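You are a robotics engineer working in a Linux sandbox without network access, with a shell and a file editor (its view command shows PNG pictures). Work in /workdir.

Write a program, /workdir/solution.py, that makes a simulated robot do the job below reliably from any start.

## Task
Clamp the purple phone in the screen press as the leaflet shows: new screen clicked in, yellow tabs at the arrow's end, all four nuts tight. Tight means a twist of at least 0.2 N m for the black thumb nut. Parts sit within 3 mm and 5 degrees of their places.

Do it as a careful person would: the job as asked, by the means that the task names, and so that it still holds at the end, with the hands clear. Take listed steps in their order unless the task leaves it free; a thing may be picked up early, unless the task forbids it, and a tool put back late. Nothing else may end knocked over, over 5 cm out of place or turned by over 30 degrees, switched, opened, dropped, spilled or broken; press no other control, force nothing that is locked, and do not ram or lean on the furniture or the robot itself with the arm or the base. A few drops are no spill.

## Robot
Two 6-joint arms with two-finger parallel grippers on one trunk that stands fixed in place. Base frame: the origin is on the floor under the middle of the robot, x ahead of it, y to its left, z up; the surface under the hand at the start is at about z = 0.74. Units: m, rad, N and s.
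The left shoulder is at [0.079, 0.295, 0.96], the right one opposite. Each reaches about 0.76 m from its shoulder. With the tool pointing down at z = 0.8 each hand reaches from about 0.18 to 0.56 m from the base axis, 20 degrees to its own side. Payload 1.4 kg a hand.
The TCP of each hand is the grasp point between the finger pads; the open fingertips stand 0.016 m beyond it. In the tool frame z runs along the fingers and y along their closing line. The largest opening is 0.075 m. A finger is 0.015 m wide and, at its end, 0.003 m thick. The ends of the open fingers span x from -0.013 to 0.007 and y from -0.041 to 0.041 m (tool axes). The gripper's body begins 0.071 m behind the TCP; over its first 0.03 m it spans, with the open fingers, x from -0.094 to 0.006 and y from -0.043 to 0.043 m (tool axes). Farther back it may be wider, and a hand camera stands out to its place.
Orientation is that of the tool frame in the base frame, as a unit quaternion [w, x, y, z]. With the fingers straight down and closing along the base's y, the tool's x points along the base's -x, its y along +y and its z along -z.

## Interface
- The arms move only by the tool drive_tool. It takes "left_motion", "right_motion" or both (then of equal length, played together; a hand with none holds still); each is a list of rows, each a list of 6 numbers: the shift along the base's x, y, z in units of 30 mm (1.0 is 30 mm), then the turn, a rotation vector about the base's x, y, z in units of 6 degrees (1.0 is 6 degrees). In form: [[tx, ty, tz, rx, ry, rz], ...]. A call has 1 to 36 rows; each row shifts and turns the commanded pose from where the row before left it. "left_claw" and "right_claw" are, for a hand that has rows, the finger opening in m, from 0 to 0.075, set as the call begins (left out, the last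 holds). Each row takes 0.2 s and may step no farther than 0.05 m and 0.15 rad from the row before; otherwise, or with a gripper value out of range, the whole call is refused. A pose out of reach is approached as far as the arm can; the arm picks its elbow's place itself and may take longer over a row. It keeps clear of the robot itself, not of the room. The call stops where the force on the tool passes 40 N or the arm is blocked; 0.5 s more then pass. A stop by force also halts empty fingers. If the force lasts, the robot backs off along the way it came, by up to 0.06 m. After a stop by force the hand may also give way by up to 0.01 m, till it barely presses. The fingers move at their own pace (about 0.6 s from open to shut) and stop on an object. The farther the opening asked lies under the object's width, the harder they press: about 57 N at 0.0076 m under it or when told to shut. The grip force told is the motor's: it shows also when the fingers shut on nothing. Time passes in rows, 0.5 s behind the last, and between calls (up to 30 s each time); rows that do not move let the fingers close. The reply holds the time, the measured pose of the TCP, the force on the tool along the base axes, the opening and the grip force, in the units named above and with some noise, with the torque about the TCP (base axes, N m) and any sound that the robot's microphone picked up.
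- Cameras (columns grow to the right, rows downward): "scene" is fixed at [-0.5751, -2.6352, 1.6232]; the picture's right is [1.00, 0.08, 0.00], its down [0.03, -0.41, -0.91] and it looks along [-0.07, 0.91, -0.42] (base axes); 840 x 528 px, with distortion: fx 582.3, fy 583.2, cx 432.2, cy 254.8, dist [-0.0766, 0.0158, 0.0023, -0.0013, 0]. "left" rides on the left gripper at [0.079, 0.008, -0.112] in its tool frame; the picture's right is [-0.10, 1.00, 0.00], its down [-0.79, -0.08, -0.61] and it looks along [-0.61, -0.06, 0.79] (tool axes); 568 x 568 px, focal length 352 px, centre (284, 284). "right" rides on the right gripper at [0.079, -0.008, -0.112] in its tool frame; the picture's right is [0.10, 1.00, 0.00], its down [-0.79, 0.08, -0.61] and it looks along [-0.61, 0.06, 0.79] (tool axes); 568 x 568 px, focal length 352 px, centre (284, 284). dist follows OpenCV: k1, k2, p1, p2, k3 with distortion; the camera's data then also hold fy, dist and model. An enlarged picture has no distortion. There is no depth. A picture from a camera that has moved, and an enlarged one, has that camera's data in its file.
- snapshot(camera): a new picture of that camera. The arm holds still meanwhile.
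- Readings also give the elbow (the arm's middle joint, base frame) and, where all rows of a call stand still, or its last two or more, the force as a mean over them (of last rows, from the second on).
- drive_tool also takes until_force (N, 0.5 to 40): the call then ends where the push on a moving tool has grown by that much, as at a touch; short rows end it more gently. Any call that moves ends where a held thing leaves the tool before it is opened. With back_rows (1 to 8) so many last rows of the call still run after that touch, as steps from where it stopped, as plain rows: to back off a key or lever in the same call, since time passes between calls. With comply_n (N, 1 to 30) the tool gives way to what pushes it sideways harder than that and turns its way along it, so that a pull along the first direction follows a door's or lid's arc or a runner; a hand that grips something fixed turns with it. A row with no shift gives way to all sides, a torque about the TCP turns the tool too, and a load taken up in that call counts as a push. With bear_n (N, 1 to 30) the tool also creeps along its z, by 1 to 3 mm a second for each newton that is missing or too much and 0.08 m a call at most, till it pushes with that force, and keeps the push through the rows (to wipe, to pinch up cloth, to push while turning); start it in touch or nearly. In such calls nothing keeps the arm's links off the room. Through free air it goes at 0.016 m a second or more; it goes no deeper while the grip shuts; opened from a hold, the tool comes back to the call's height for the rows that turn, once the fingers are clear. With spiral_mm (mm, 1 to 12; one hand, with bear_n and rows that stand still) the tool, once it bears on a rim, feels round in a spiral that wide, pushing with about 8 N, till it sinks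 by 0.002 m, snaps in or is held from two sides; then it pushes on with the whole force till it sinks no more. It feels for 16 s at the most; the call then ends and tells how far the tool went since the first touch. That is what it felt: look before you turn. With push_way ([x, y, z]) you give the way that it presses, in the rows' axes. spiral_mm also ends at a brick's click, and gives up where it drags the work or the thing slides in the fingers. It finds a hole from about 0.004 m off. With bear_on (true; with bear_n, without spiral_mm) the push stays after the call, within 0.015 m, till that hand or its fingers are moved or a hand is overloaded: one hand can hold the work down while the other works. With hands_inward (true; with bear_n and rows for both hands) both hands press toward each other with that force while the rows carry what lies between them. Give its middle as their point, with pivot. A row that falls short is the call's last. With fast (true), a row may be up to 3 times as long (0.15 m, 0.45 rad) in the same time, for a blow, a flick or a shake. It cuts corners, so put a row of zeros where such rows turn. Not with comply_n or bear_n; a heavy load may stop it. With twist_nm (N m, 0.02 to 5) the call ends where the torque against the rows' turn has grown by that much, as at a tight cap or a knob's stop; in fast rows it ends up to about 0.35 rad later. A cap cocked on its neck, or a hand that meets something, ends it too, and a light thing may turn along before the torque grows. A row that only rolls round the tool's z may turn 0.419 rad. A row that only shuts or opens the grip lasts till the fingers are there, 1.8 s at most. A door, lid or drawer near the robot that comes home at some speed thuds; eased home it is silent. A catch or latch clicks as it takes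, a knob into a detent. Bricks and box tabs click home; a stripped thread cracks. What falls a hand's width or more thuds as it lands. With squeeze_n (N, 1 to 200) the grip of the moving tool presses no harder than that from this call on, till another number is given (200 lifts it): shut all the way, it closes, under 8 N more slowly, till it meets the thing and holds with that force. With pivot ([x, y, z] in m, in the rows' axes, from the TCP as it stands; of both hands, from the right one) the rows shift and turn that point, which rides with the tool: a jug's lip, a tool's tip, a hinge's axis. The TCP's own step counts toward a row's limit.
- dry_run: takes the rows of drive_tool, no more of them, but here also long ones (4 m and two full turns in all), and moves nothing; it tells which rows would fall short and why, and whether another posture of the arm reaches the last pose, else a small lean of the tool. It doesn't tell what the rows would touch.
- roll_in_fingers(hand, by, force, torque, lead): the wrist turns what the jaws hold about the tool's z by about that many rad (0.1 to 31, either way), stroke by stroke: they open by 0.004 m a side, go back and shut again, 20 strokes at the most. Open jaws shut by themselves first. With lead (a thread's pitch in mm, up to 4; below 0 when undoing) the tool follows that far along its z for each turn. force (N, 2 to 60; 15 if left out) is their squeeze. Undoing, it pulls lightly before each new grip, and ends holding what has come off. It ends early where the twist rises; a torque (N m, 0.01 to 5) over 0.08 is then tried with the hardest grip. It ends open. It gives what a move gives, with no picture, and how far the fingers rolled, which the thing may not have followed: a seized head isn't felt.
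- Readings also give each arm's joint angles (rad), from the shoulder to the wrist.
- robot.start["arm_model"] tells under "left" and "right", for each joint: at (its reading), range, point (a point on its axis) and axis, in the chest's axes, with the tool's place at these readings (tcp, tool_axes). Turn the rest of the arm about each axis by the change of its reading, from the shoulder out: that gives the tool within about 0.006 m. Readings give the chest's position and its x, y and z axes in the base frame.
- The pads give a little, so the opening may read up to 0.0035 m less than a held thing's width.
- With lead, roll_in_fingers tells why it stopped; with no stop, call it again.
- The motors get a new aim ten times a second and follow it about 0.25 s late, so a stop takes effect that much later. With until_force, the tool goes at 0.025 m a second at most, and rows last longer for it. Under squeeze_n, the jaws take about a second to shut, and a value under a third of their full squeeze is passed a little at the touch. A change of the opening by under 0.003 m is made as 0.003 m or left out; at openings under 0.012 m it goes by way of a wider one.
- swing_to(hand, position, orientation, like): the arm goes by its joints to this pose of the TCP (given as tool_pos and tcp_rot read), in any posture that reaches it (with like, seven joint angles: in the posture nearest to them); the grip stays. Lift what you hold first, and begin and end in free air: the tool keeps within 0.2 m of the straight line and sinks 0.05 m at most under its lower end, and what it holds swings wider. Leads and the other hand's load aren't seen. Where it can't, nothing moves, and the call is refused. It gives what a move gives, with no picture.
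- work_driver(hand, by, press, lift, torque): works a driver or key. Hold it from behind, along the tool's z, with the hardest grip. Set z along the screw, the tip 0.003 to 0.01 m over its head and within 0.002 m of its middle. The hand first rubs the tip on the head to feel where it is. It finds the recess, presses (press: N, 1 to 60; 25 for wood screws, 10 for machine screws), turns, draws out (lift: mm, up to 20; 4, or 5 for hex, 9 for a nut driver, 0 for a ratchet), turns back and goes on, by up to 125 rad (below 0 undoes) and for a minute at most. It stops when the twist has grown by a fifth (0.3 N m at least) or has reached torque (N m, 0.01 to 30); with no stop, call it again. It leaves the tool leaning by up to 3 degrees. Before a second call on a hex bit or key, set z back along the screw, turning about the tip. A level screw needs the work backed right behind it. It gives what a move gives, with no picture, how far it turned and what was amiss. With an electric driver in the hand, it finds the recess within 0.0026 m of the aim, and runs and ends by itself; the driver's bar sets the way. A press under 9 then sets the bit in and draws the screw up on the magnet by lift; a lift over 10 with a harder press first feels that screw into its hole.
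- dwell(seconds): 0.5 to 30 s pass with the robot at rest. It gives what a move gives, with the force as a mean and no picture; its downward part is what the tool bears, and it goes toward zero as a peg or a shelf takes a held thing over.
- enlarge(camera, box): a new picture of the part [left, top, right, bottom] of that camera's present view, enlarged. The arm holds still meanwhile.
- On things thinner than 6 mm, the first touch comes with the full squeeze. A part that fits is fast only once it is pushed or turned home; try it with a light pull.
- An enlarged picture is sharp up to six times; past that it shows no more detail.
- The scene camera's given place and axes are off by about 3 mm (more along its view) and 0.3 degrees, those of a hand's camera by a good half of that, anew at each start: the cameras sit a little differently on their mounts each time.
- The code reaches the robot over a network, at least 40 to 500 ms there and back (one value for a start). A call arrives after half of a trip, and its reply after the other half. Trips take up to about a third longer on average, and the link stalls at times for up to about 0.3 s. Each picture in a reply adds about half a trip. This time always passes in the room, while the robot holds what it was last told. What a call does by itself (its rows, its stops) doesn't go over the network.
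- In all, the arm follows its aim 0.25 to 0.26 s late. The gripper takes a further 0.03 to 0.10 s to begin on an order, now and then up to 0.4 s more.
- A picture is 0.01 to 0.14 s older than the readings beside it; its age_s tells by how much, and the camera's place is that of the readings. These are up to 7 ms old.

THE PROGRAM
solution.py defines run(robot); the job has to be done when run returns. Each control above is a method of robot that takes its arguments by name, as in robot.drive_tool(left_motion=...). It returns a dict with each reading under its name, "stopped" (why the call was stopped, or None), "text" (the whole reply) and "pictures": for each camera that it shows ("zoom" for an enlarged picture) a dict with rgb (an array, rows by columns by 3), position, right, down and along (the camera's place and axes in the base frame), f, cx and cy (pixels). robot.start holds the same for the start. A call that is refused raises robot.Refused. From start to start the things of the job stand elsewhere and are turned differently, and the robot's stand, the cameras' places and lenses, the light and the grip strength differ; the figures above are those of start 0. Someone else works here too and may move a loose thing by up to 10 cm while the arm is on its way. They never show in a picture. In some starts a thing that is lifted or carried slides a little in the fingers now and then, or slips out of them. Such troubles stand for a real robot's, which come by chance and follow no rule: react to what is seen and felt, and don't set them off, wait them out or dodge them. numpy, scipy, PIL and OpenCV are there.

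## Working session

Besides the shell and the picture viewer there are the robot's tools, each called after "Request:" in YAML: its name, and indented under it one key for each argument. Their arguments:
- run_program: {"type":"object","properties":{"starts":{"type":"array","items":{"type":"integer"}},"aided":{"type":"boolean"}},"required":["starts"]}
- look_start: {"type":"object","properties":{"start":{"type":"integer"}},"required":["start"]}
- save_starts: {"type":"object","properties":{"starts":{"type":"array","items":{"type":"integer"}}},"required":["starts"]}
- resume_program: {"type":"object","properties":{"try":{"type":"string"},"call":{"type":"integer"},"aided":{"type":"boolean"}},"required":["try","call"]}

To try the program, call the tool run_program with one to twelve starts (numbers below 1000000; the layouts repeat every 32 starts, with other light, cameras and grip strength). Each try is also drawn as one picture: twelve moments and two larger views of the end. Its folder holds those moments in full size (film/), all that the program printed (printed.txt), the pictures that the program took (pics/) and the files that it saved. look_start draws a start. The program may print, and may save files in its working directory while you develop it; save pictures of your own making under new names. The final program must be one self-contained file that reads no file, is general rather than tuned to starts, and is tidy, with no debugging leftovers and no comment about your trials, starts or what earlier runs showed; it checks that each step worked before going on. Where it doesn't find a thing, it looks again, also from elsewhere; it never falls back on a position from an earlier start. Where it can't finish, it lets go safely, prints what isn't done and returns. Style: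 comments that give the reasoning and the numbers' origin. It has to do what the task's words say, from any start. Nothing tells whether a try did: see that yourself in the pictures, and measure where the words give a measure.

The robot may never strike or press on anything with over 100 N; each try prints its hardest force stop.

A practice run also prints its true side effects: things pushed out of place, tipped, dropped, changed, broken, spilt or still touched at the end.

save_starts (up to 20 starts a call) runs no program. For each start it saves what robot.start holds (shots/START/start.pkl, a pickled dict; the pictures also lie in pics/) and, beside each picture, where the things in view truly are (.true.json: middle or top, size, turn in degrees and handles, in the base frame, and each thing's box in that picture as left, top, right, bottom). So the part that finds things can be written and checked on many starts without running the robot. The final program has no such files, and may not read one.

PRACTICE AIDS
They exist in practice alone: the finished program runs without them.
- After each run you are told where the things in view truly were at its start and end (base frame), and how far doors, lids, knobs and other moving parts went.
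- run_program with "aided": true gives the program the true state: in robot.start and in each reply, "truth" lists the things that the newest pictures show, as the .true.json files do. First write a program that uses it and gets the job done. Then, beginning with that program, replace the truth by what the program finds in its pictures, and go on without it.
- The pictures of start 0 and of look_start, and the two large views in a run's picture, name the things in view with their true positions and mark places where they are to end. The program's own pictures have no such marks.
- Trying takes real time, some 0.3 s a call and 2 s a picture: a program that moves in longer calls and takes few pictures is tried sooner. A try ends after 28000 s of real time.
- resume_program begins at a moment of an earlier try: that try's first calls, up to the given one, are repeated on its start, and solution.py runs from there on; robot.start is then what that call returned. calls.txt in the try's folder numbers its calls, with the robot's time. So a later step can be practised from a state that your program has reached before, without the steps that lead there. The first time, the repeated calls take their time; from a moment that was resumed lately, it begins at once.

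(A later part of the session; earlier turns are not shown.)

```bash
cd /workdir/dev; cat src/57_map* src/60_plan*
```

```text
# A thing that lies level on a known surface: its place and turn are open, the rest is all but known.
LYING = np.r_[0.05, 0.05, 0.3 * MM, np.array([0.15, 0.15, 20]) * DEG]
# The same for a thing that has just been found again, lying squarely or leaning on something.
SQUARE = np.r_[np.array([3, 3, 0.5]) * MM, np.array([0.3, 0.3, 4]) * DEG]
LEANING = np.r_[np.array([4, 4, 4]) * MM, np.array([5, 5, 5]) * DEG]
# What a stray thing may lie on: mat, rest, rails, base, bed, stops, plate, bars.
SURFACES = TABLE + np.array([0, REST_TOP, RAIL_TOP, PLATE_TOP, BED_TOP, 30, 42, 49, 59]) * MM
SINGLE = ("base", "phone", "screen", "pad")
# Sightings nearer than this (m) are of the same thing; the bars lie only 55 mm apart.
SAME = {"bar": 0.027, "stop": 0.04}


def levelled(pose, height):
    return flat(pose[0, 3], pose[1, 3], TABLE + height * MM, yaw_of(pose))


def turned_like(seen, pose):
    """Where a picture doesn't tell the two ends apart, they are taken to lie as in pose."""
    return seen.pose @ rot_z(np.pi * (not seen.ends_known and seen.pose[:3, 0] @ pose[:3, 0] < 0))


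def register(world, arm, view, kinds):
    """Put what a survey picture shows of these kinds on the map, or improve what is on it."""
    view.tool = arm.tool
    area, guesses = work_area(view), {}
    for kind in kinds:
        for seen in detect(view, kind, world.tool_covariance(arm), area):
            known = [body for body in world.of_kind(kind) if norm((body.pose - seen.pose)[:2, 3]) < SAME.get(kind, 0.06)
                     and turned_like(seen, body.pose)[:3, 0] @ body.pose[:3, 0] > 0.9]
            if not known and (seen.ends_known or kind in TWO_WAY):
                known = [Body(kind, levelled(seen.pose, LOOKS[kind][1]))]
                world.enter(known[0], LYING)
            if known and not known[0].on:
                guesses[known[0]] = turned_like(seen, known[0].pose)
    return world.observe(arm, view, list(guesses), (4, 3, 2.5), guesses)


def register_nuts(world, view):
    """Put the dark spots that could be nuts on the map; how each one lies is seen later, from close by."""
    seen = []
    for place, patch in dark_spots(view):
        known = [body for body in world.of_kind("nut") if norm(body.pose[:2, 3] - place[:2]) < 0.02]
        nut = known[0] if known else Body("nut", flat(*place[:2], TABLE, 0))
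        others = [solid for body in world.bodies if body.kind != "nut" for solid in solids(body.pieces, body.pose)]
        if nut in seen or gap(solids(nut.pieces, raised(nut.pose, 0.005)), others, 0.001) < -0.006:
            continue
        if not known:
            world.enter(nut, LYING)
        nut.support = fit_nut(view, patch, world.bodies).support
        seen.append(nut)
    return seen


def strays(world, view, kind, tool_covariance):
    """What a picture shows of a kind beyond the things on the map, each with the attitude it is nearest to."""
    if kind == "nut":
        found = [(fit_nut(view, patch, world.bodies), None) for _, patch in dark_spots(view)]
    else:
        found = [(body, rot_y(tip * DEG)) for tip in ((0, 90, -90) if kind == "stop" else (0,))
                 for body in detect(view, kind, tool_covariance, work_area(view), kind != "base", rot_y(tip * DEG))]
    for body, attitude in found:
        shape = view.silhouette(body.pieces, body.pose) > 0
        if (body.ends_known or kind in TWO_WAY) and shape.any() and all(
                view.silhouette(other.pieces, other.pose)[shape].mean() < 0.6 for other in world.of_kind(kind)):
            yield body, attitude


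def explanations(view, body, attitude):
    """One picture leaves open how far off a thing is. These are the poses along its line of sight at which
    it would lie squarely on some surface, and lastly the leaning one that was seen."""
    pose = body.pose
    if attitude is not None:
        pose = flat(*pose[:3, 3], np.arctan2(-pose[0, 1], pose[1, 1])) @ attitude
    centre, eye = apply(body.pose, body.pieces[0].points).mean(0), view.camera[:3, 3]
    for level in SURFACES[:1] if body.kind == "base" else SURFACES:
        lying = grounded(body.kind, pose, level)
        now = apply(lying, body.pieces[0].points).mean(0)
        yield shift(*(eye + (centre - eye) * (now[2] - eye[2]) / (centre[2] - eye[2]) - now)) @ lying, SQUARE
    yield body.pose, LEANING


def agreement(views, body, sigma, scene):
    """Fit a body to several pictures in turn; gives the share of its outline that all of them then bear out."""
    covariance, found, sought = spread(sigma), 0.0, 20.0
    for last, (view, tool_covariance) in product((False, True), views):
        prior, tool = spread(FIXED, FIXED), view.tool
        prior[:6, :6] += 0.0 if last else covariance
        prior[6:, 6:] += tool_covariance
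        posterior = fit(view, [body], prior, scene, (2.5,) if last else (6, 3, 2.5))
        view.tool = tool
        if last:
            found, sought = found + body.support * body.samples, sought + body.samples
        else:
            covariance = posterior[:6, :6] + spread(sigma / 4)
    return found / sought


def relocate(world, views, kind):
    """Enter the one stray thing of a kind that the pictures agree on best, if there is any."""
    tried = []
    for view, tool_covariance in views:
        for seen, attitude in strays(world, view, kind, tool_covariance):
            for pose, sigma in explanations(view, seen, attitude):
                body = Body(kind, pose)
                near = [item for item in views if item[0].sees(item[0].project(pose[:3, 3]))]
                tried.append((agreement(near, body, sigma, world.bodies) - 0.04 * (sigma is LEANING), body, sigma))
    score, body, sigma = max(tried, key=lambda item: item[0], default=(0.0, None, None))
    if score > 0.55:
        world.enter(body, sigma)
    return score > 0.55


def light_behind_fingers(view):
    """Whether the black fingertips stand out all round."""
    tips = view.silhouette(view.fingers[::4], view.tool)
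    hand = cv2.dilate(view.silhouette(view.fingers, view.tool), np.ones((3, 3)), iterations=6)
    behind = cv2.dilate(tips, np.ones((3, 3)), iterations=25) > hand
    return np.mean(view.rgb[behind].mean(-1) < 105) < 0.02


def near_edge(view):
    """x of the table's near edge; where the mat fills the picture to its top, it is a little nearer still."""
    rows, columns = np.nonzero((membership(view.rgb, "green") > 0.8) & (view.rgb[..., 1] > 110))
    x = np.percentile(view.on_level(np.c_[columns, rows], TABLE)[:, 0], 1)
    return x - (0.035 if np.mean(rows < 5) > 0.005 else 0.005)


# ---------------------------------------------------------------- choosing grips

# For each kind: the squeeze (N), the fingertips' height over its underside (mm), and the ways across it as
# (turn of the tool, width, x of the middle, farthest offset along it). The phone and the screen overhang
# what they lie on, so the tips may pass a little under them. Foam squashes, so the pad is held lightly.
GRIPS = {"stop": (30, 11.0, [(90, 21.4, -4.8, 10), (0, 68.0, -4.8, 0)]),
         "phone": (35, -0.5, [(0, 58.0, 0, 40)]),
         "screen": (15, -0.7, [(0, 54.1, 0, 40)]),
         "pad": (6, 0.5, [(0, 56.0, 0, 40)]),
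         "plate": (50, 1.5, [(0, 57.0, 0, 40)]),
         "bar": (35, 1.5, [(0, 19.8, 0, 30)]),
         "nut": (25, 7.0, [])}
TIP_HALF_WIDTH = 5.0
ALIKE = np.repeat([0.03, 18 * DEG], 3)
LONGEST_STROKE = 200 * DEG
TAKE_SPARE, PUT_SPARE = 0.014, 0.007   # how much wider than a thing the jaws stand


class Grasp:
    """A tool pose in a body's frame. Jaws that come down askew (approach) turn the thing as they shut."""

    def __init__(self, pose, width, cost, approach=None):
        self.pose, self.width, self.cost = pose, width, cost
        self.approach = pose if approach is None else approach
        self.before = round(min(OPEN, width + TAKE_SPARE), 4) if approach is None else OPEN
        self.after = round(min(OPEN, width + PUT_SPARE), 4)


@lru_cache(maxsize=None)
def side_grasps(kind):
    low, ways = GRIPS[kind][1:]
    found, body = [], solids(SHAPES[kind], np.eye(4))
    for (turn, width, centre, farthest), pitch, lean, skew in product(ways, range(-20, 51, 10), (0, -4, 4),
                                                                     (0, -10, 10, -20, 20)):
        height = low + TIP_HALF_WIDTH * abs(np.sin(pitch * DEG)) + width / 4 * abs(np.sin(lean * DEG))
        tool = pointing(0, pitch * DEG, lean * DEG) @ shift(z=-FINGERTIP * MM)
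        askew = rot_z(skew * DEG) @ tool
        if skew and (kind == "stop" or gap(solids(hand_shape(OPEN), raised(askew, height * MM)), body, 0.01) < 0.002):
            continue
        for flip, offset in product((0, 180), [k for k in (0, -5, 5, -10, 10, -20, 20, -30, 30, -40, 40) if abs(k) <= farthest]):
            place = shift(centre * MM) @ rot_z((turn + flip) * DEG) @ shift(offset * MM, 0, height * MM)
            cost = abs(pitch) / 15 + abs(offset) / 20 + abs(lean) + abs(skew) / 5 + 1.5 * (width > 65)
            found.append(Grasp(place @ tool, width * MM, cost, place @ askew if skew else None))
    return sorted(found, key=lambda grasp: grasp.cost)


def round_grasp(kind, turn, pitch, cost=0.0):
    """Across a nut's head or a stop's length, from any side, with the tips 5 to 7 mm past the middle.
    The pads' middle is 2 mm off the TCP."""
    middle, width = (shift(z=(NUT_HEAD + NUT_TOP) / 2 * MM), 0.025) if kind == "nut" else (shift(-0.003, 0, 0.013), 0.068)
    past = GRIPS["nut"][1] - 2 * abs(np.sin(pitch))
    return Grasp(middle @ pointing(turn, pitch) @ shift(2 * MM, 0, (past - FINGERTIP) * MM), width, cost)


def tipped(kind, pose):
    return tilt_of(pose) > {"nut": 10 * DEG, "stop": 45 * DEG}.get(kind, np.pi)


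def grasps(kind, pose):
    """The ways to hold a thing that lies at this pose, the plainest first."""
    if kind != "nut" and not tipped(kind, pose):
        return side_grasps(kind)
    # A leaning nut is held by the level line across its head.
    turns = np.array([0, np.pi]) + (np.arctan2(-pose[2, 1], -pose[2, 0]) if kind == "nut" else 0)
    if kind == "nut" and not 10 * DEG < tilt_of(pose) < 170 * DEG:
        turns = np.arange(0, 360, 15) * DEG
    found = []
    for turn, pitch in product(turns, np.arange(-180, 180, 5) * DEG):
        slant = np.pi - tilt_of(pose @ pointing(turn, pitch))
        if slant < 50 * DEG:
            found.append(round_grasp(kind, turn, pitch, (abs(pitch) + slant) / (30 * DEG)))
    return sorted(found, key=lambda grasp: grasp.cost)


def headroom(arm, pose, lift):
    """Joint room at a pose and on the way straight up from it; the very top may be all but out of reach."""
    return min(arm.room_at(pose), arm.room_at(raised(pose, lift)) + 0.02)


def clearance(pose, opening, obstacles, enough=0.006):
    """Room round the hand. It is lifted by 4 mm, so that what the tips stand just above doesn't count."""
    hand = solids(hand_shape(opening), raised(pose, 0.004))
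    return min(gap(hand, obstacles, enough), min(solid[2][2] for solid in hand[6::-1] + hand[-2:]) - TABLE)


def strain(arm, pose, opening, lift, obstacles):
    """What it costs to have the hand at this pose; infinite where it can't be there."""
    joints = headroom(arm, pose, lift)
    if joints < 0.025:
        return np.inf
    space = clearance(pose, opening, obstacles)
    if space < 0.002:
        return np.inf
    return max(0.0, 0.11 - joints) * 30 + max(0.0, 0.005 - space) / MM * 0.6


class FreeSpace:
    """Where the mat has been seen bare, on a 5 mm grid."""

    XS, YS = np.arange(0.15, 0.6, 0.005), np.arange(-0.35, 0.55, 0.005)

    def __init__(self):
        self.points = np.stack(np.meshgrid(self.XS, self.YS, [TABLE], indexing="ij"), -1)[:, :, 0]
        self.bare = np.zeros(self.points.shape[:2], bool)

    def add(self, view):
        pixels = view.project(self.points)
        shown = view.sees(pixels)
        u, v = np.rint(pixels[shown]).astype(int).T
        self.bare[shown] |= membership(view.rgb[v, u], "green") > 0.5

    def distances(self, bodies):
        """For each cell, how far it is from anything but bare mat."""
        free = cv2.morphologyEx(self.bare.astype(np.uint8), cv2.MORPH_CLOSE, np.ones((2, 2)))
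        for body in bodies:
            for corners, *_ in solids(body.pieces, body.pose):
                cells = (corners[:, 1::-1] - [self.YS[0], self.XS[0]]) / 0.005
                cv2.fillConvexPoly(free, cv2.convexHull(np.rint(cells).astype(np.int32)), 0)
        return cv2.distanceTransform(np.pad(free, 1), cv2.DIST_L2, 5)[1:-1, 1:-1] * 0.005

    def spots(self, kind, bodies, attitude=np.eye(4)):
        """(cost, pose) for places on the bare mat where a thing of this kind could lie so, the best first."""
        distances = self.distances(bodies)
        corners = apply(attitude, np.vstack([piece.points for piece in SHAPES[kind]]))
        rim = corners[ConvexHull(corners[:, :2]).vertices]
        rim = np.vstack([rim + (np.roll(rim, 1, 0) - rim) * part for part in (0, 0.25, 0.5, 0.75)])
        footprint = np.unique(np.vstack([rim * part for part in (0, 0.33, 0.66, 1)]).round(3), axis=0)
        places = self.points[8:72:3, 36:150:3].reshape(-1, 3)
        found = []
        for yaw in np.arange(0, 360, 15) * DEG:
            cells = (places[:, None, :2] + apply(rot_z(yaw), footprint)[:, :2] - [self.XS[0], self.YS[0]]) / 0.005
            cells = np.clip(np.rint(cells).astype(int), 0, np.array(distances.shape) - 1)
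            space = distances[cells[..., 0], cells[..., 1]].min(1)
            # Room round the thing counts most, then a place that both arms reach with ease.
            costs = np.maximum(0.0, 0.04 - space) * 60 + np.hypot(places[:, 0] - 0.34, places[:, 1] - 0.08) * 4
            found += [(costs[k], flat(*places[k, :2], TABLE - corners[:, 2].min(), yaw) @ attitude)
                      for k in np.flatnonzero(space > 0.012)]
        return sorted(found, key=lambda spot: spot[0])[:1500]


class Way:
    """One carry as planned: by which arm, with which grasp and to which of the targets."""

    def __init__(self, cost=np.inf, arm=None, grasp=None, index=None, target=None):
        self.cost, self.arm, self.grasp, self.index, self.target = cost, arm, grasp, index, target


class Planner:
    """Plans carries of one kind of thing among given obstacles. Targets are (cost, pose), cheapest first.
    Tool poses like those that have failed cost extra."""

    def __init__(self, arms, kind, obstacles, failed=()):
        self.arms, self.kind, self.obstacles, self.failed, self.known = arms, kind, obstacles, failed, {}

    def strain(self, arm, pose, opening, lift):
        key = (arm.hand, opening, lift, np.rint(pose * 2e3).astype(int).tobytes())
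            alike = sum(norm(between(pose, other) / ALIKE) < 1 for other in self.failed)
            self.known[key] = strain(arm, pose, opening, lift, self.obstacles) + 1.5 * alike

    def taking(self, arm, grasp, pose):
        return grasp.cost + self.strain(arm, pose @ grasp.approach, grasp.before, 0.015)

    def direct(self, start, targets, lift, limit=np.inf):
        best = Way(limit)
        for grasp, arm in product(grasps(self.kind, start), self.arms if targets else []):
            if grasp.cost + targets[0][0] >= best.cost:
                break
            taking = self.taking(arm, grasp, start)
            for index, (cost, target) in enumerate(targets):
                if taking + cost >= best.cost:
                    break
                cost += taking + self.strain(arm, target @ grasp.pose, grasp.after, lift)
                if cost < best.cost:
                    best = Way(cost, arm, grasp, index, target)
        return best

    def endings(self, start, targets, lift, count=6):
        """The cheapest few (cost, arm, grasp) that serve at a target."""
        found = []
        for grasp, arm in product(grasps(self.kind, start), self.arms):
            if len(found) == count and grasp.cost >= found[-1][0]:
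                break
            cost = min(cost + self.strain(arm, target @ grasp.pose, grasp.after, lift) for cost, target in targets)
            if np.isfinite(cost) and grasp.approach is grasp.pose:
                found = sorted(found + [(cost + grasp.cost, arm, grasp)], key=lambda item: item[0])[:count]
        return found

    def relayed(self, start, spots, targets, lift, limit=np.inf):
        """The first of two carries: to a spot from which the thing can be brought to a target."""
        endings, priced = self.endings(spots[0][1], targets, lift) if spots else [], []
        for cost, spot in spots if endings else []:
            cost += min(ending - grasp.cost + self.taking(arm, grasp, spot) for ending, arm, grasp in endings)
            if cost < limit:
                priced.append((cost, spot))
            if len(priced) == 250:
                break
        return self.direct(start, sorted(priced, key=lambda spot: spot[0]), 0.015, limit)


class Stroke:
    """How a hand works a nut: with this grasp it turns from the yaw first down to last (nut's frame)."""

    def __init__(self, arm, grasp, first, last):
        self.arm, self.grasp, self.first, self.last = arm, grasp, first, last


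def best_stroke(arms, seat, obstacles):
    """The longest stroke round a stud. Far ones are reached only with the hand pitched, which shortens it."""
    best, best_worth, step = None, 0.0, 5 * DEG
    for pitch, arm in product((0, 10, -10, 20, -20, 30, 35, 40, 45, 50), arms):
        grasp = round_grasp("nut", 0.0, pitch * DEG)
        if LONGEST_STROKE - abs(pitch) * DEG <= best_worth:
            break
        # Counted from the yaw at which the roll joint is farthest out of its range.
        yaws = np.arctan2(*(swivel_axis(arm.hand) - seat[:3, 3])[1::-1]) - yaw_of(seat) + np.arange(72) * step
        poses = [seat @ rot_z(yaw) @ grasp.pose for yaw in yaws]
        free = [headroom(arm, pose, 0.018) > 0.05 and clearance(pose, grasp.before, obstacles) > 0.005
                for pose in poses]
        edges = np.flatnonzero(np.diff(np.r_[0, free, 0])).reshape(-1, 2)
        for low, high in yaws[edges - [0, 1]]:
            length = min(high - low, LONGEST_STROKE)
            if length - abs(pitch) * DEG * min(1, length / np.pi) > best_worth:
                best_worth = length - abs(pitch) * DEG * min(1, length / np.pi)
                best = Stroke(arm, grasp, (high + low + length) / 2, (high + low - length) / 2)
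    return best
```

```bash
cd /workdir/dev; cat src/70_hands*
```

```text
# ---------------------------------------------------------------- looking, taking and putting down

PARKED = {hand: shift(0.27, 0.43 * side, 0.98) @ pointing(0.4 * side, 0.1) for hand, side in SIDE.items()}
# Points that the survey looks at: depth behind the table's near edge, y, and a turn of the hand in degrees.
# The right hand begins where it sees the base, which ties its errors to those of the left one.
SURVEY = {"left": [(0.15, 0.47, -10), (0.27, 0.44, 0), (0.24, 0.26, 0), (0.22, 0.10, 15), (0.11, 0.15, 0), (0.13, 0.32, 30)],
          "right": [(0.22, 0.10, -10), (0.28, -0.05, -15), (0.26, -0.21, 0), (0.12, -0.24, 0), (0.11, -0.02, -20),
                    (0.19, -0.10, 25)]}
COUNTS = {"base": 1, "stop": 2, "phone": 1, "screen": 1, "pad": 1, "plate": 1, "bar": 2, "nut": 4}
# How far a thing may lie from where it was gripped (tool axes), and from where it was let go.
HOLD_SIGMA = np.r_[np.array([2.5, 0.7, 1.5]) * MM, np.array([0.7, 3, 0.7]) * DEG]
SLIP_SIGMA = np.r_[np.array([8, 0.5, 6]) * MM, np.array([0.5, 12, 0.5]) * DEG]
LET_GO = np.r_[np.array([2.5, 2.5, 2.0]) * MM, np.array([2, 2, 3]) * DEG]
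CREEP = np.r_[np.array([0.3, 0.3, 0.02]) * MM, np.array([0.01, 0.01, 0.15]) * DEG]
# How a thing is brought to a place: the heights over it at which it is lined up (just above pins, stops or
# studs), how closely if it can be and at worst, the height under which it may be let go, and the pushes
# that are tried till then: a force (N) with a wiggle, or with the robot's own spiral search of that width.
Entry = namedtuple("Entry", "heights within worst caught pushes")
WIGGLES = [(3, 0), (4, 0)]
OVER_PINS = WIGGLES + [(5, 4), (4, 0), (8, 0)]
ONTO_MAT = Entry([0.012], 3 * MM, 0.02, 0.006, WIGGLES)


def misfit(body, pose):
    """How far the body's corners are, at most, beside and above their places at this pose."""
    if body.kind == "nut":
        points = np.array([[0, 0, 0], [0, 0, 0.006]])
    else:
        points = np.vstack([piece.points for piece in body.pieces])
    error = apply(body.pose, points) - apply(pose, points)
    return np.hypot(error[:, 0], error[:, 1]).max(), error[:, 2].max()


class Workshop:
    """Both arms and the map: finds things, and carries them from one pose to another."""

    def __init__(self, robot):
        self.robot, self.world, self.free = robot, World(), FreeSpace()
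        self.arms = {hand: Arm(robot, hand, self.world) for hand in SIDE}
        self.parked = set()
        self.taken_at = None   # where the thing now carried lay before
        self.edge = np.mean([near_edge(arm.view_of(robot.start["pictures"][hand])) for hand, arm in self.arms.items()])

    # -- moving about

    def obstacles(self, without=None):
        """All solids on the map. The leaflet leans back from at least 25 mm behind the farthest thing before it."""
        bodies = [body for body in self.world.bodies if body is not without]
        out = [solid for body in bodies for solid in solids(body.pieces, body.pose)]
        for base in self.world.of_kind("base"):
            before = [solid[3][0] for body in self.world.bodies for solid in solids(body.pieces, body.pose)
                      if abs(body.pose[1, 3] - base.pose[1, 3]) < 0.3]
            out += solids(SHAPES["leaflet"], shift(max(before) + 0.025, base.pose[1, 3], TABLE))
        return out

    def use(self, hand):
        """Hand the table to one arm; the other waits aside."""
        for other, arm in self.arms.items():
            if other != hand and other not in self.parked:
                self.travel(arm, PARKED[other])
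                self.parked.add(other)
        self.parked.discard(hand)
        return self.arms.get(hand)

    def lifted_clear(self, arm, pose, obstacles, opening):
        """How far a pose has to be raised for the hand and its load to pass 18 mm clear of everything."""
        for height in np.arange(0, 0.2, 0.008):
            moving = solids(hand_shape(opening), raised(pose, height))
            if arm.held:
                moving += solids(arm.held.pieces, raised(pose, height) @ arm.in_hand)
            if min(solid[2][2] for solid in moving) > TABLE + 0.035 and gap(moving, obstacles, 0.018) >= 0.018:
                break
        return height

    def travel(self, arm, pose, opening=None):
        """Up, across by the joints (which keeps them in range) and down. A load is carried low, so that
        it comes to no harm if it slips."""
        obstacles, start = self.obstacles(arm.held), arm.truly(arm.aim)
        width = round(max(arm.width, opening or 0), 3)
        first, last = arm.joints_for(start), arm.joints_for(pose)
        count = int(max(np.max(np.abs(last - first) / [0.06, 0.06, 0.08, 0.11, 0.11, 0.11]), 2)) + 1
        path = [arm.truly(forward(arm.hand, first + (last - first) * k / count)) for k in range(count + 1)]
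        floor = np.array([step[2, 3] + self.lifted_clear(arm, step, obstacles, width) for step in path])
        # The arm lags and cuts corners, so each height also holds for the steps beside it.
        floor = np.max([floor, np.r_[floor[1:], floor[-1]], np.r_[floor[0], floor[:-1]]], axis=0)
        path = [arm.within_reach(raised(step, z - step[2, 3])) for step, z in zip(path, floor)]
        if path[0][2, 3] > start[2, 3] + 0.012:
            arm.require(arm.glide(path[0], 0.015))
        aims = [arm.aim_for(step) for step in path[1:]]
        arm.require(arm.drive(aims, opening))
        if norm(between(path[-1], pose)) > 0.002:
            arm.require(arm.glide(pose, 0.012))

    def viewpoint(self, arm, point, distance=0.24, turn=0.0):
        """A pose from which the point shows in the clear part of the picture, above the fingers."""
        heading = np.arctan2(*(point - swivel_axis(arm.hand))[1::-1]) + turn
        eye = arm.mount @ shift(0, -0.3 * distance, 0.95 * distance)
        tried = [shift(*point) @ pointing(heading, pitch * DEG) @ shift(*-eye[:3, 3])
                 for pitch in (0, 5, -5, 10, -10, 15, 20, 25, 30)]
        return next((pose for pose in tried if arm.room_at(pose) > 0.06), max(tried, key=arm.room_at))

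    def nearer(self, point):
        return self.use(min(SIDE, key=lambda hand: norm(point - swivel_axis(hand))))

    # -- the survey

    def calibrate_mount(self, arm):
        """The fingertips are where the tool frame says, so their picture tells where the camera sits."""
        steps = []
        for opening, radius in ((0.03, 0.035), (OPEN, 0.055)):
            arm.grip(opening, rows=4)
            view = arm.look(apply(arm.tool, [0, 0, 0.005]), radius)
            fingers = Body("fingers", view.tool, view.fingers)
            fit(view, [fingers], spread(np.full(3, 2 * MM), np.full(3, 0.1 * DEG), FIXED), reaches=(16, 10, 5, 3))
            if fingers.merit > 0:
                steps.append(between(np.eye(4), inv(fingers.pose) @ view.tool))
        if steps:
            arm.mount = moved(np.eye(4), np.mean(steps, axis=0)) @ arm.mount
        return len(steps) == 2

    def survey_pictures(self, jitter=0.0):
        """Pictures of the whole table, each with the arm's reply at the time."""
        shots = []
        for hand, postures in SURVEY.items():
            arm = self.use(hand)
            for depth, y, turn in postures:
                point = np.array([self.edge + depth + jitter / 20, y, TABLE])
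                self.travel(arm, self.viewpoint(arm, point, 0.35, turn * DEG + jitter), OPEN)
                view = arm.look()
                shots.append((arm, arm.reply, view))
                if not arm.calibrated and light_behind_fingers(view):
                    arm.calibrated = self.calibrate_mount(arm)
            if not arm.calibrated:
                arm.calibrated = self.calibrate_mount(arm)
        return shots

    def replay(self, shots):
        """Go through stored pictures as if the arms stood there again."""
        for arm, reply, view in shots:
            present, arm.reply = arm.reply, reply
            self.world.forget(arm, 0.0)
            view.tool, view.mount = arm.tool, arm.mount
            yield arm, view
            arm.reply = present
            self.world.forget(arm, 0.0)

    def map_things(self, shots):
        """Enter all things. Where there are too many of a kind, those seen most often are kept."""
        sightings = {}
        for groups in ((SINGLE, ("bar", "stop")), (("plate",), ("nut",))):
            for arm, view in self.replay(shots):
                self.free.add(view)
                for kinds in groups:
                    for body in register_nuts(self.world, view) if "nut" in kinds else register(self.world, arm, view, kinds):
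                        sightings[body] = sightings.get(body, 0) + body.support
        for kind, count in COUNTS.items():
            for rank, body in enumerate(sorted(self.world.of_kind(kind), key=lambda body: -sightings.get(body, 0))):
                if rank >= count or body not in sightings:
                    self.world.bodies.remove(body)

    def missing(self):
        return [kind for kind, count in COUNTS.items() if len(self.world.of_kind(kind)) < count]

    def survey(self):
        shots = self.survey_pictures()
        # A first pass takes out the degrees by which the arms are off; the map is made in a second.
        for arm, view in self.replay(shots):
            register(self.world, arm, view, SINGLE)
        self.world.bodies.clear()
        for arm in self.arms.values():
            self.world.enter(arm, ERROR_SIGMA)
        self.map_things(shots)
        self.search(shots)

    def search(self, shots):
        """Look for missing things in these pictures, and then all over the table, each time from other places."""
        for jitter in (None, 0.35, -0.35, 0.7):
            if jitter and self.missing():
                shots = self.survey_pictures(jitter)
            views = [(view, self.world.tool_covariance(arm)) for arm, view in self.replay(shots)]
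            for kind in self.missing():
                while kind in self.missing() and relocate(self.world, views, kind):
                    pass
        if self.missing():
            raise Trouble("cannot find: " + ", ".join(self.missing()))

    def pictures_round(self, point):
        arm, shots = self.nearer(point), []
        for turn, aside in ((0.5, (0.04, 0.03, 0)), (0, (0, 0, 0)), (-0.5, (-0.02, -0.03, 0))):
            self.travel(arm, self.viewpoint(arm, np.r_[point[:2], TABLE] + aside, 0.32, turn), OPEN)
            view = arm.look()
            shots.append((arm, arm.reply, view))
        return shots

    def find_again(self, body):
        """A thing was moved or has slipped out: look round its last place, and then all over the table."""
        shots = self.pictures_round(body.pose[:3, 3])
        if self.world.riders(body):
            return self.follow_base(body, shots)
        self.world.bodies.remove(body)
        self.search(shots)

    def follow_base(self, base, shots):
        """The base is found again, with all that is on it, by its stops: its red bed may be covered."""
        group = [base] + self.world.riders(base)
        poses = [body.pose for body in group]
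        stops = [body for body in group if body.kind == "stop"]
        for arm, view in self.replay(shots):
            tried = detect(view, "stop", self.world.tool_covariance(arm), work_area(view), astray=True)
            for seen, stop in product(tried, stops):
                old = poses[group.index(stop)]
                move = levelled(seen.pose, PLATE_TOP) @ inv(levelled(old, PLATE_TOP))
                if abs(yaw_of(move)) < 60 * DEG:
                    for body, pose in zip(group, poses):
                        body.pose = move @ pose
                    self.world.blur(base, LYING / 5)
                    if base in self.world.observe(arm, view, [base] + stops, (16, 10, 5, 2.5)):
                        return
        raise Trouble("cannot find the press")

    # -- single pictures

    def check_hold(self, arm, view):
        """Measure how the held thing lies in the fingers. Edges of things close by mislead the fit, so
        once there is a measure, it stands until another fits clearly better."""
        body, axes = arm.held, np.kron(np.eye(2), view.tool[:3, :3])
        tried = []
        for sigma, reaches, bonus in ((FIXED, (2.5,), 0.1 if arm.hold_seen else -0.05),
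                                      (HOLD_SIGMA, (8, 4, 2.5), 0), (SLIP_SIGMA, (30, 16, 8, 4, 2.5), -0.05)):
            covariance = spread(sigma, FIXED)
            covariance[:6, :6] = axes @ covariance[:6, :6] @ axes.T
            body.pose = view.tool @ arm.in_hand
            fit(view, [body], covariance, self.world.bodies, np.array(reaches) * max(1, view.f / 600))
            tried.append((body.merit + bonus, body.support, body.pose))
            if tried[-1][0] > 0.42:
                break
        _, body.support, body.pose = max(tried, key=lambda item: item[0])
        if body.support > 0.55:
            arm.in_hand, arm.hold_seen = inv(view.tool) @ body.pose, True
        body.pose = view.tool @ arm.in_hand
        return body.support > 0.45

    def catch_up(self, arm, view, body):
        """Edges close by would hold a fit that is some millimetres off, so a wide search is tried against it."""
        start, tool = body.pose, view.tool
        merits = []
        for doubt, reaches in ((2 * MM, (6, 2.5)), (10 * MM, (28, 14, 7, 2.5))):
            covariance = spread([doubt, doubt, 0.1 * MM, 1e-3, 1e-3, 10 * doubt], FIXED)
            covariance[6:, 6:] += self.world.tool_covariance(arm)
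            fit(view, [body], covariance, self.world.bodies, reaches)
            merits.append(body.merit)
            seen, body.pose, view.tool = tool @ inv(view.tool) @ body.pose, start, tool
            if merits[0] > 0.35:
                return
        if merits[1] > max(merits[0] + 0.08, 0.1):
            self.world.move(body, flat(*seen[:2, 3], 0, between(start, seen)[5]) @ shift(*-start[:2, 3]))
            self.world.blur(body, CREEP * 10)

    def glance(self, arm, sought=None):
        """Take a picture and fit what lies round the hand; gives the bodies that were found."""
        view = arm.look()
        if arm.held:
            self.check_hold(arm, view)
        if sought and sought.kind != "nut":
            self.catch_up(arm, view, sought)
        bodies = [body for body in self.world.bodies if body is not arm.held and (body.on or body.kind != "nut")
                  and norm((body.pose - view.tool)[:2, 3]) < (0.03 if body.kind == "nut" else 0.25)]
        for body in bodies:
            if body.kind != "nut":
                self.world.blur(body, CREEP / 2 if body.on else CREEP)
        return self.world.observe(arm, view, bodies)

    def sight_nut(self, arm, nut):
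        """See in an enlarged picture how a nut lies."""
        centre = apply(nut.pose, [0, 0, 0.01])
        ground = max(TABLE + REST_TOP / 2 * MM, (nut.pose - grounded("nut", nut.pose))[2, 3])
        view = arm.look(centre, 0.04)
        spots = [(norm((place - centre)[:2]), patch) for place, patch in dark_spots(view, ground)]
        fitted = [fit_nut(view, patch, [body for body in self.world.bodies if body is not nut], ground)
                  for distance, patch in spots if distance < 0.025]
        best = max(fitted, key=lambda body: body.merit, default=None)
        if best is None or best.merit < 0:
            return False
        # The nut is round, so its frame is kept turned as it was.
        change = between(best.pose, nut.pose)[3:] @ best.pose[:3, 2]
        nut.pose, nut.support = best.pose @ rot_z(change), best.support
        return True

    def sight(self, arm, body, doubt):
        """Find a body where the map has it, give or take doubt (m)."""
        self.world.blur(body, np.r_[doubt, doubt, 0, 0, 0, doubt * 15])
        found = self.glance(arm, body)
        return self.sight_nut(arm, body) if body.kind == "nut" else body in found

    # -- taking and putting down

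    def take(self, arm, body, grasp):
        """Pick a body up. False, with nothing touched, if it doesn't lie as the plan had it."""
        planned, opening = body.pose, grasp.before
        top = max(solid[3][2] for solid in solids(body.pieces, body.pose))
        above = top + 0.006 - apply(planned @ grasp.approach, [0, 0, FINGERTIP * MM])[2]
        self.travel(arm, arm.within_reach(raised(planned @ grasp.approach, above + 0.035)), opening)
        for doubt, height, within in ((0.004, above, 1.5 * MM), (0.001, 0.0, 0.9 * MM)):
            if not self.sight(arm, body, doubt):
                raise Lost(body)
            change = between(planned, body.pose)
            if norm(change[:3]) > 0.012 or norm(change[3:]) > 12 * DEG:
                return False
            arm.settle(raised(body.pose @ grasp.approach, height), within)
        arm.grip(0.0, GRIPS[body.kind][0], rows=1)
        if abs(arm.width - grasp.width + 0.001) > 0.004:
            self.let_go(arm, opening)
            raise Lost(body)
        # The jaws have centred the thing and turned it square to themselves.
        lying = inv(arm.tool) @ body.pose
        arm.held, arm.hold_seen, arm.hold_width = body, False, arm.width
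        arm.in_hand = shift(*(lying - inv(grasp.approach))[:3, 3] * [1, 0, 1]) @ inv(grasp.pose)
        self.taken_at = arm.tool @ arm.in_hand
        arm.glide(raised(arm.truly(arm.aim), 0.02), 0.005)
        self.glance(arm)
        return True

    def let_go(self, arm, opening, lift=0.03):
        body, arm.held = arm.held, None
        arm.grip(opening, rows=3)
        arm.aim = arm.reading
        arm.glide(arm.within_reach(raised(arm.tool, lift)), 0.006)
        if body:
            self.world.enter(body, LET_GO)

    def align(self, arm, goal, entry, anchor):
        """Bring the held thing to goal(), going by pictures of it and of what lies under it.
        At the end of the arm's reach, 2 degrees of lean gain 8 mm, and the parts' play allows that."""
        def wanted():
            return arm.within_reach(goal(), 2 * DEG, arm.in_hand)

        for _ in range(6):
            if arm.room_at(wanted() @ inv(arm.in_hand)) < -0.02 or not arm.settle(wanted() @ inv(arm.in_hand)):
                return False
            self.glance(arm, anchor)
            off = misfit(arm.held, wanted())[0]
            if off < entry.within:
                break
        return off < entry.worst

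    def hover(self, arm, pose, anchor):
        """Bring the held thing over a pose, and make sure that the body it is to go on is still there."""
        for height in (0.015, 0.035, 0.06):
            self.travel(arm, arm.within_reach(raised(pose @ inv(arm.in_hand), height)))
            if anchor in self.glance(arm, anchor) or anchor is None:
                return
        raise Lost(anchor)

    def put(self, arm, target, entry, anchor=None):
        """Line the held thing up over target() by sight, and lower it by feel. Its height in the fingers
        is known to 2 mm or so only, which later tries allow for."""
        body = arm.held
        for doubt in (0.0, 1.5 * MM, 3 * MM):
            body.pieces = SHAPES[body.kind]
            self.hover(arm, raised(target(), entry.heights[0]), anchor)
            for height in entry.heights:
                if body.kind == "screen" and height < 0.01:
                    body.pieces = INLAID_SCREEN
                if not self.align(arm, lambda: raised(target(), height), entry, anchor):
                    break
            else:
                if not entry.pushes:
                    return True
                for force, spiral in entry.pushes:
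                    if spiral:
                        arm.bear_down([arm.aim] * 3, force, spiral_mm=spiral)
                    else:
                        arm.bear_down(arm.shaken([arm.aim] * 9), force)
                    self.glance(arm, anchor)
                    if misfit(body, target())[1] < entry.caught + doubt:
                        return True
        return False
```

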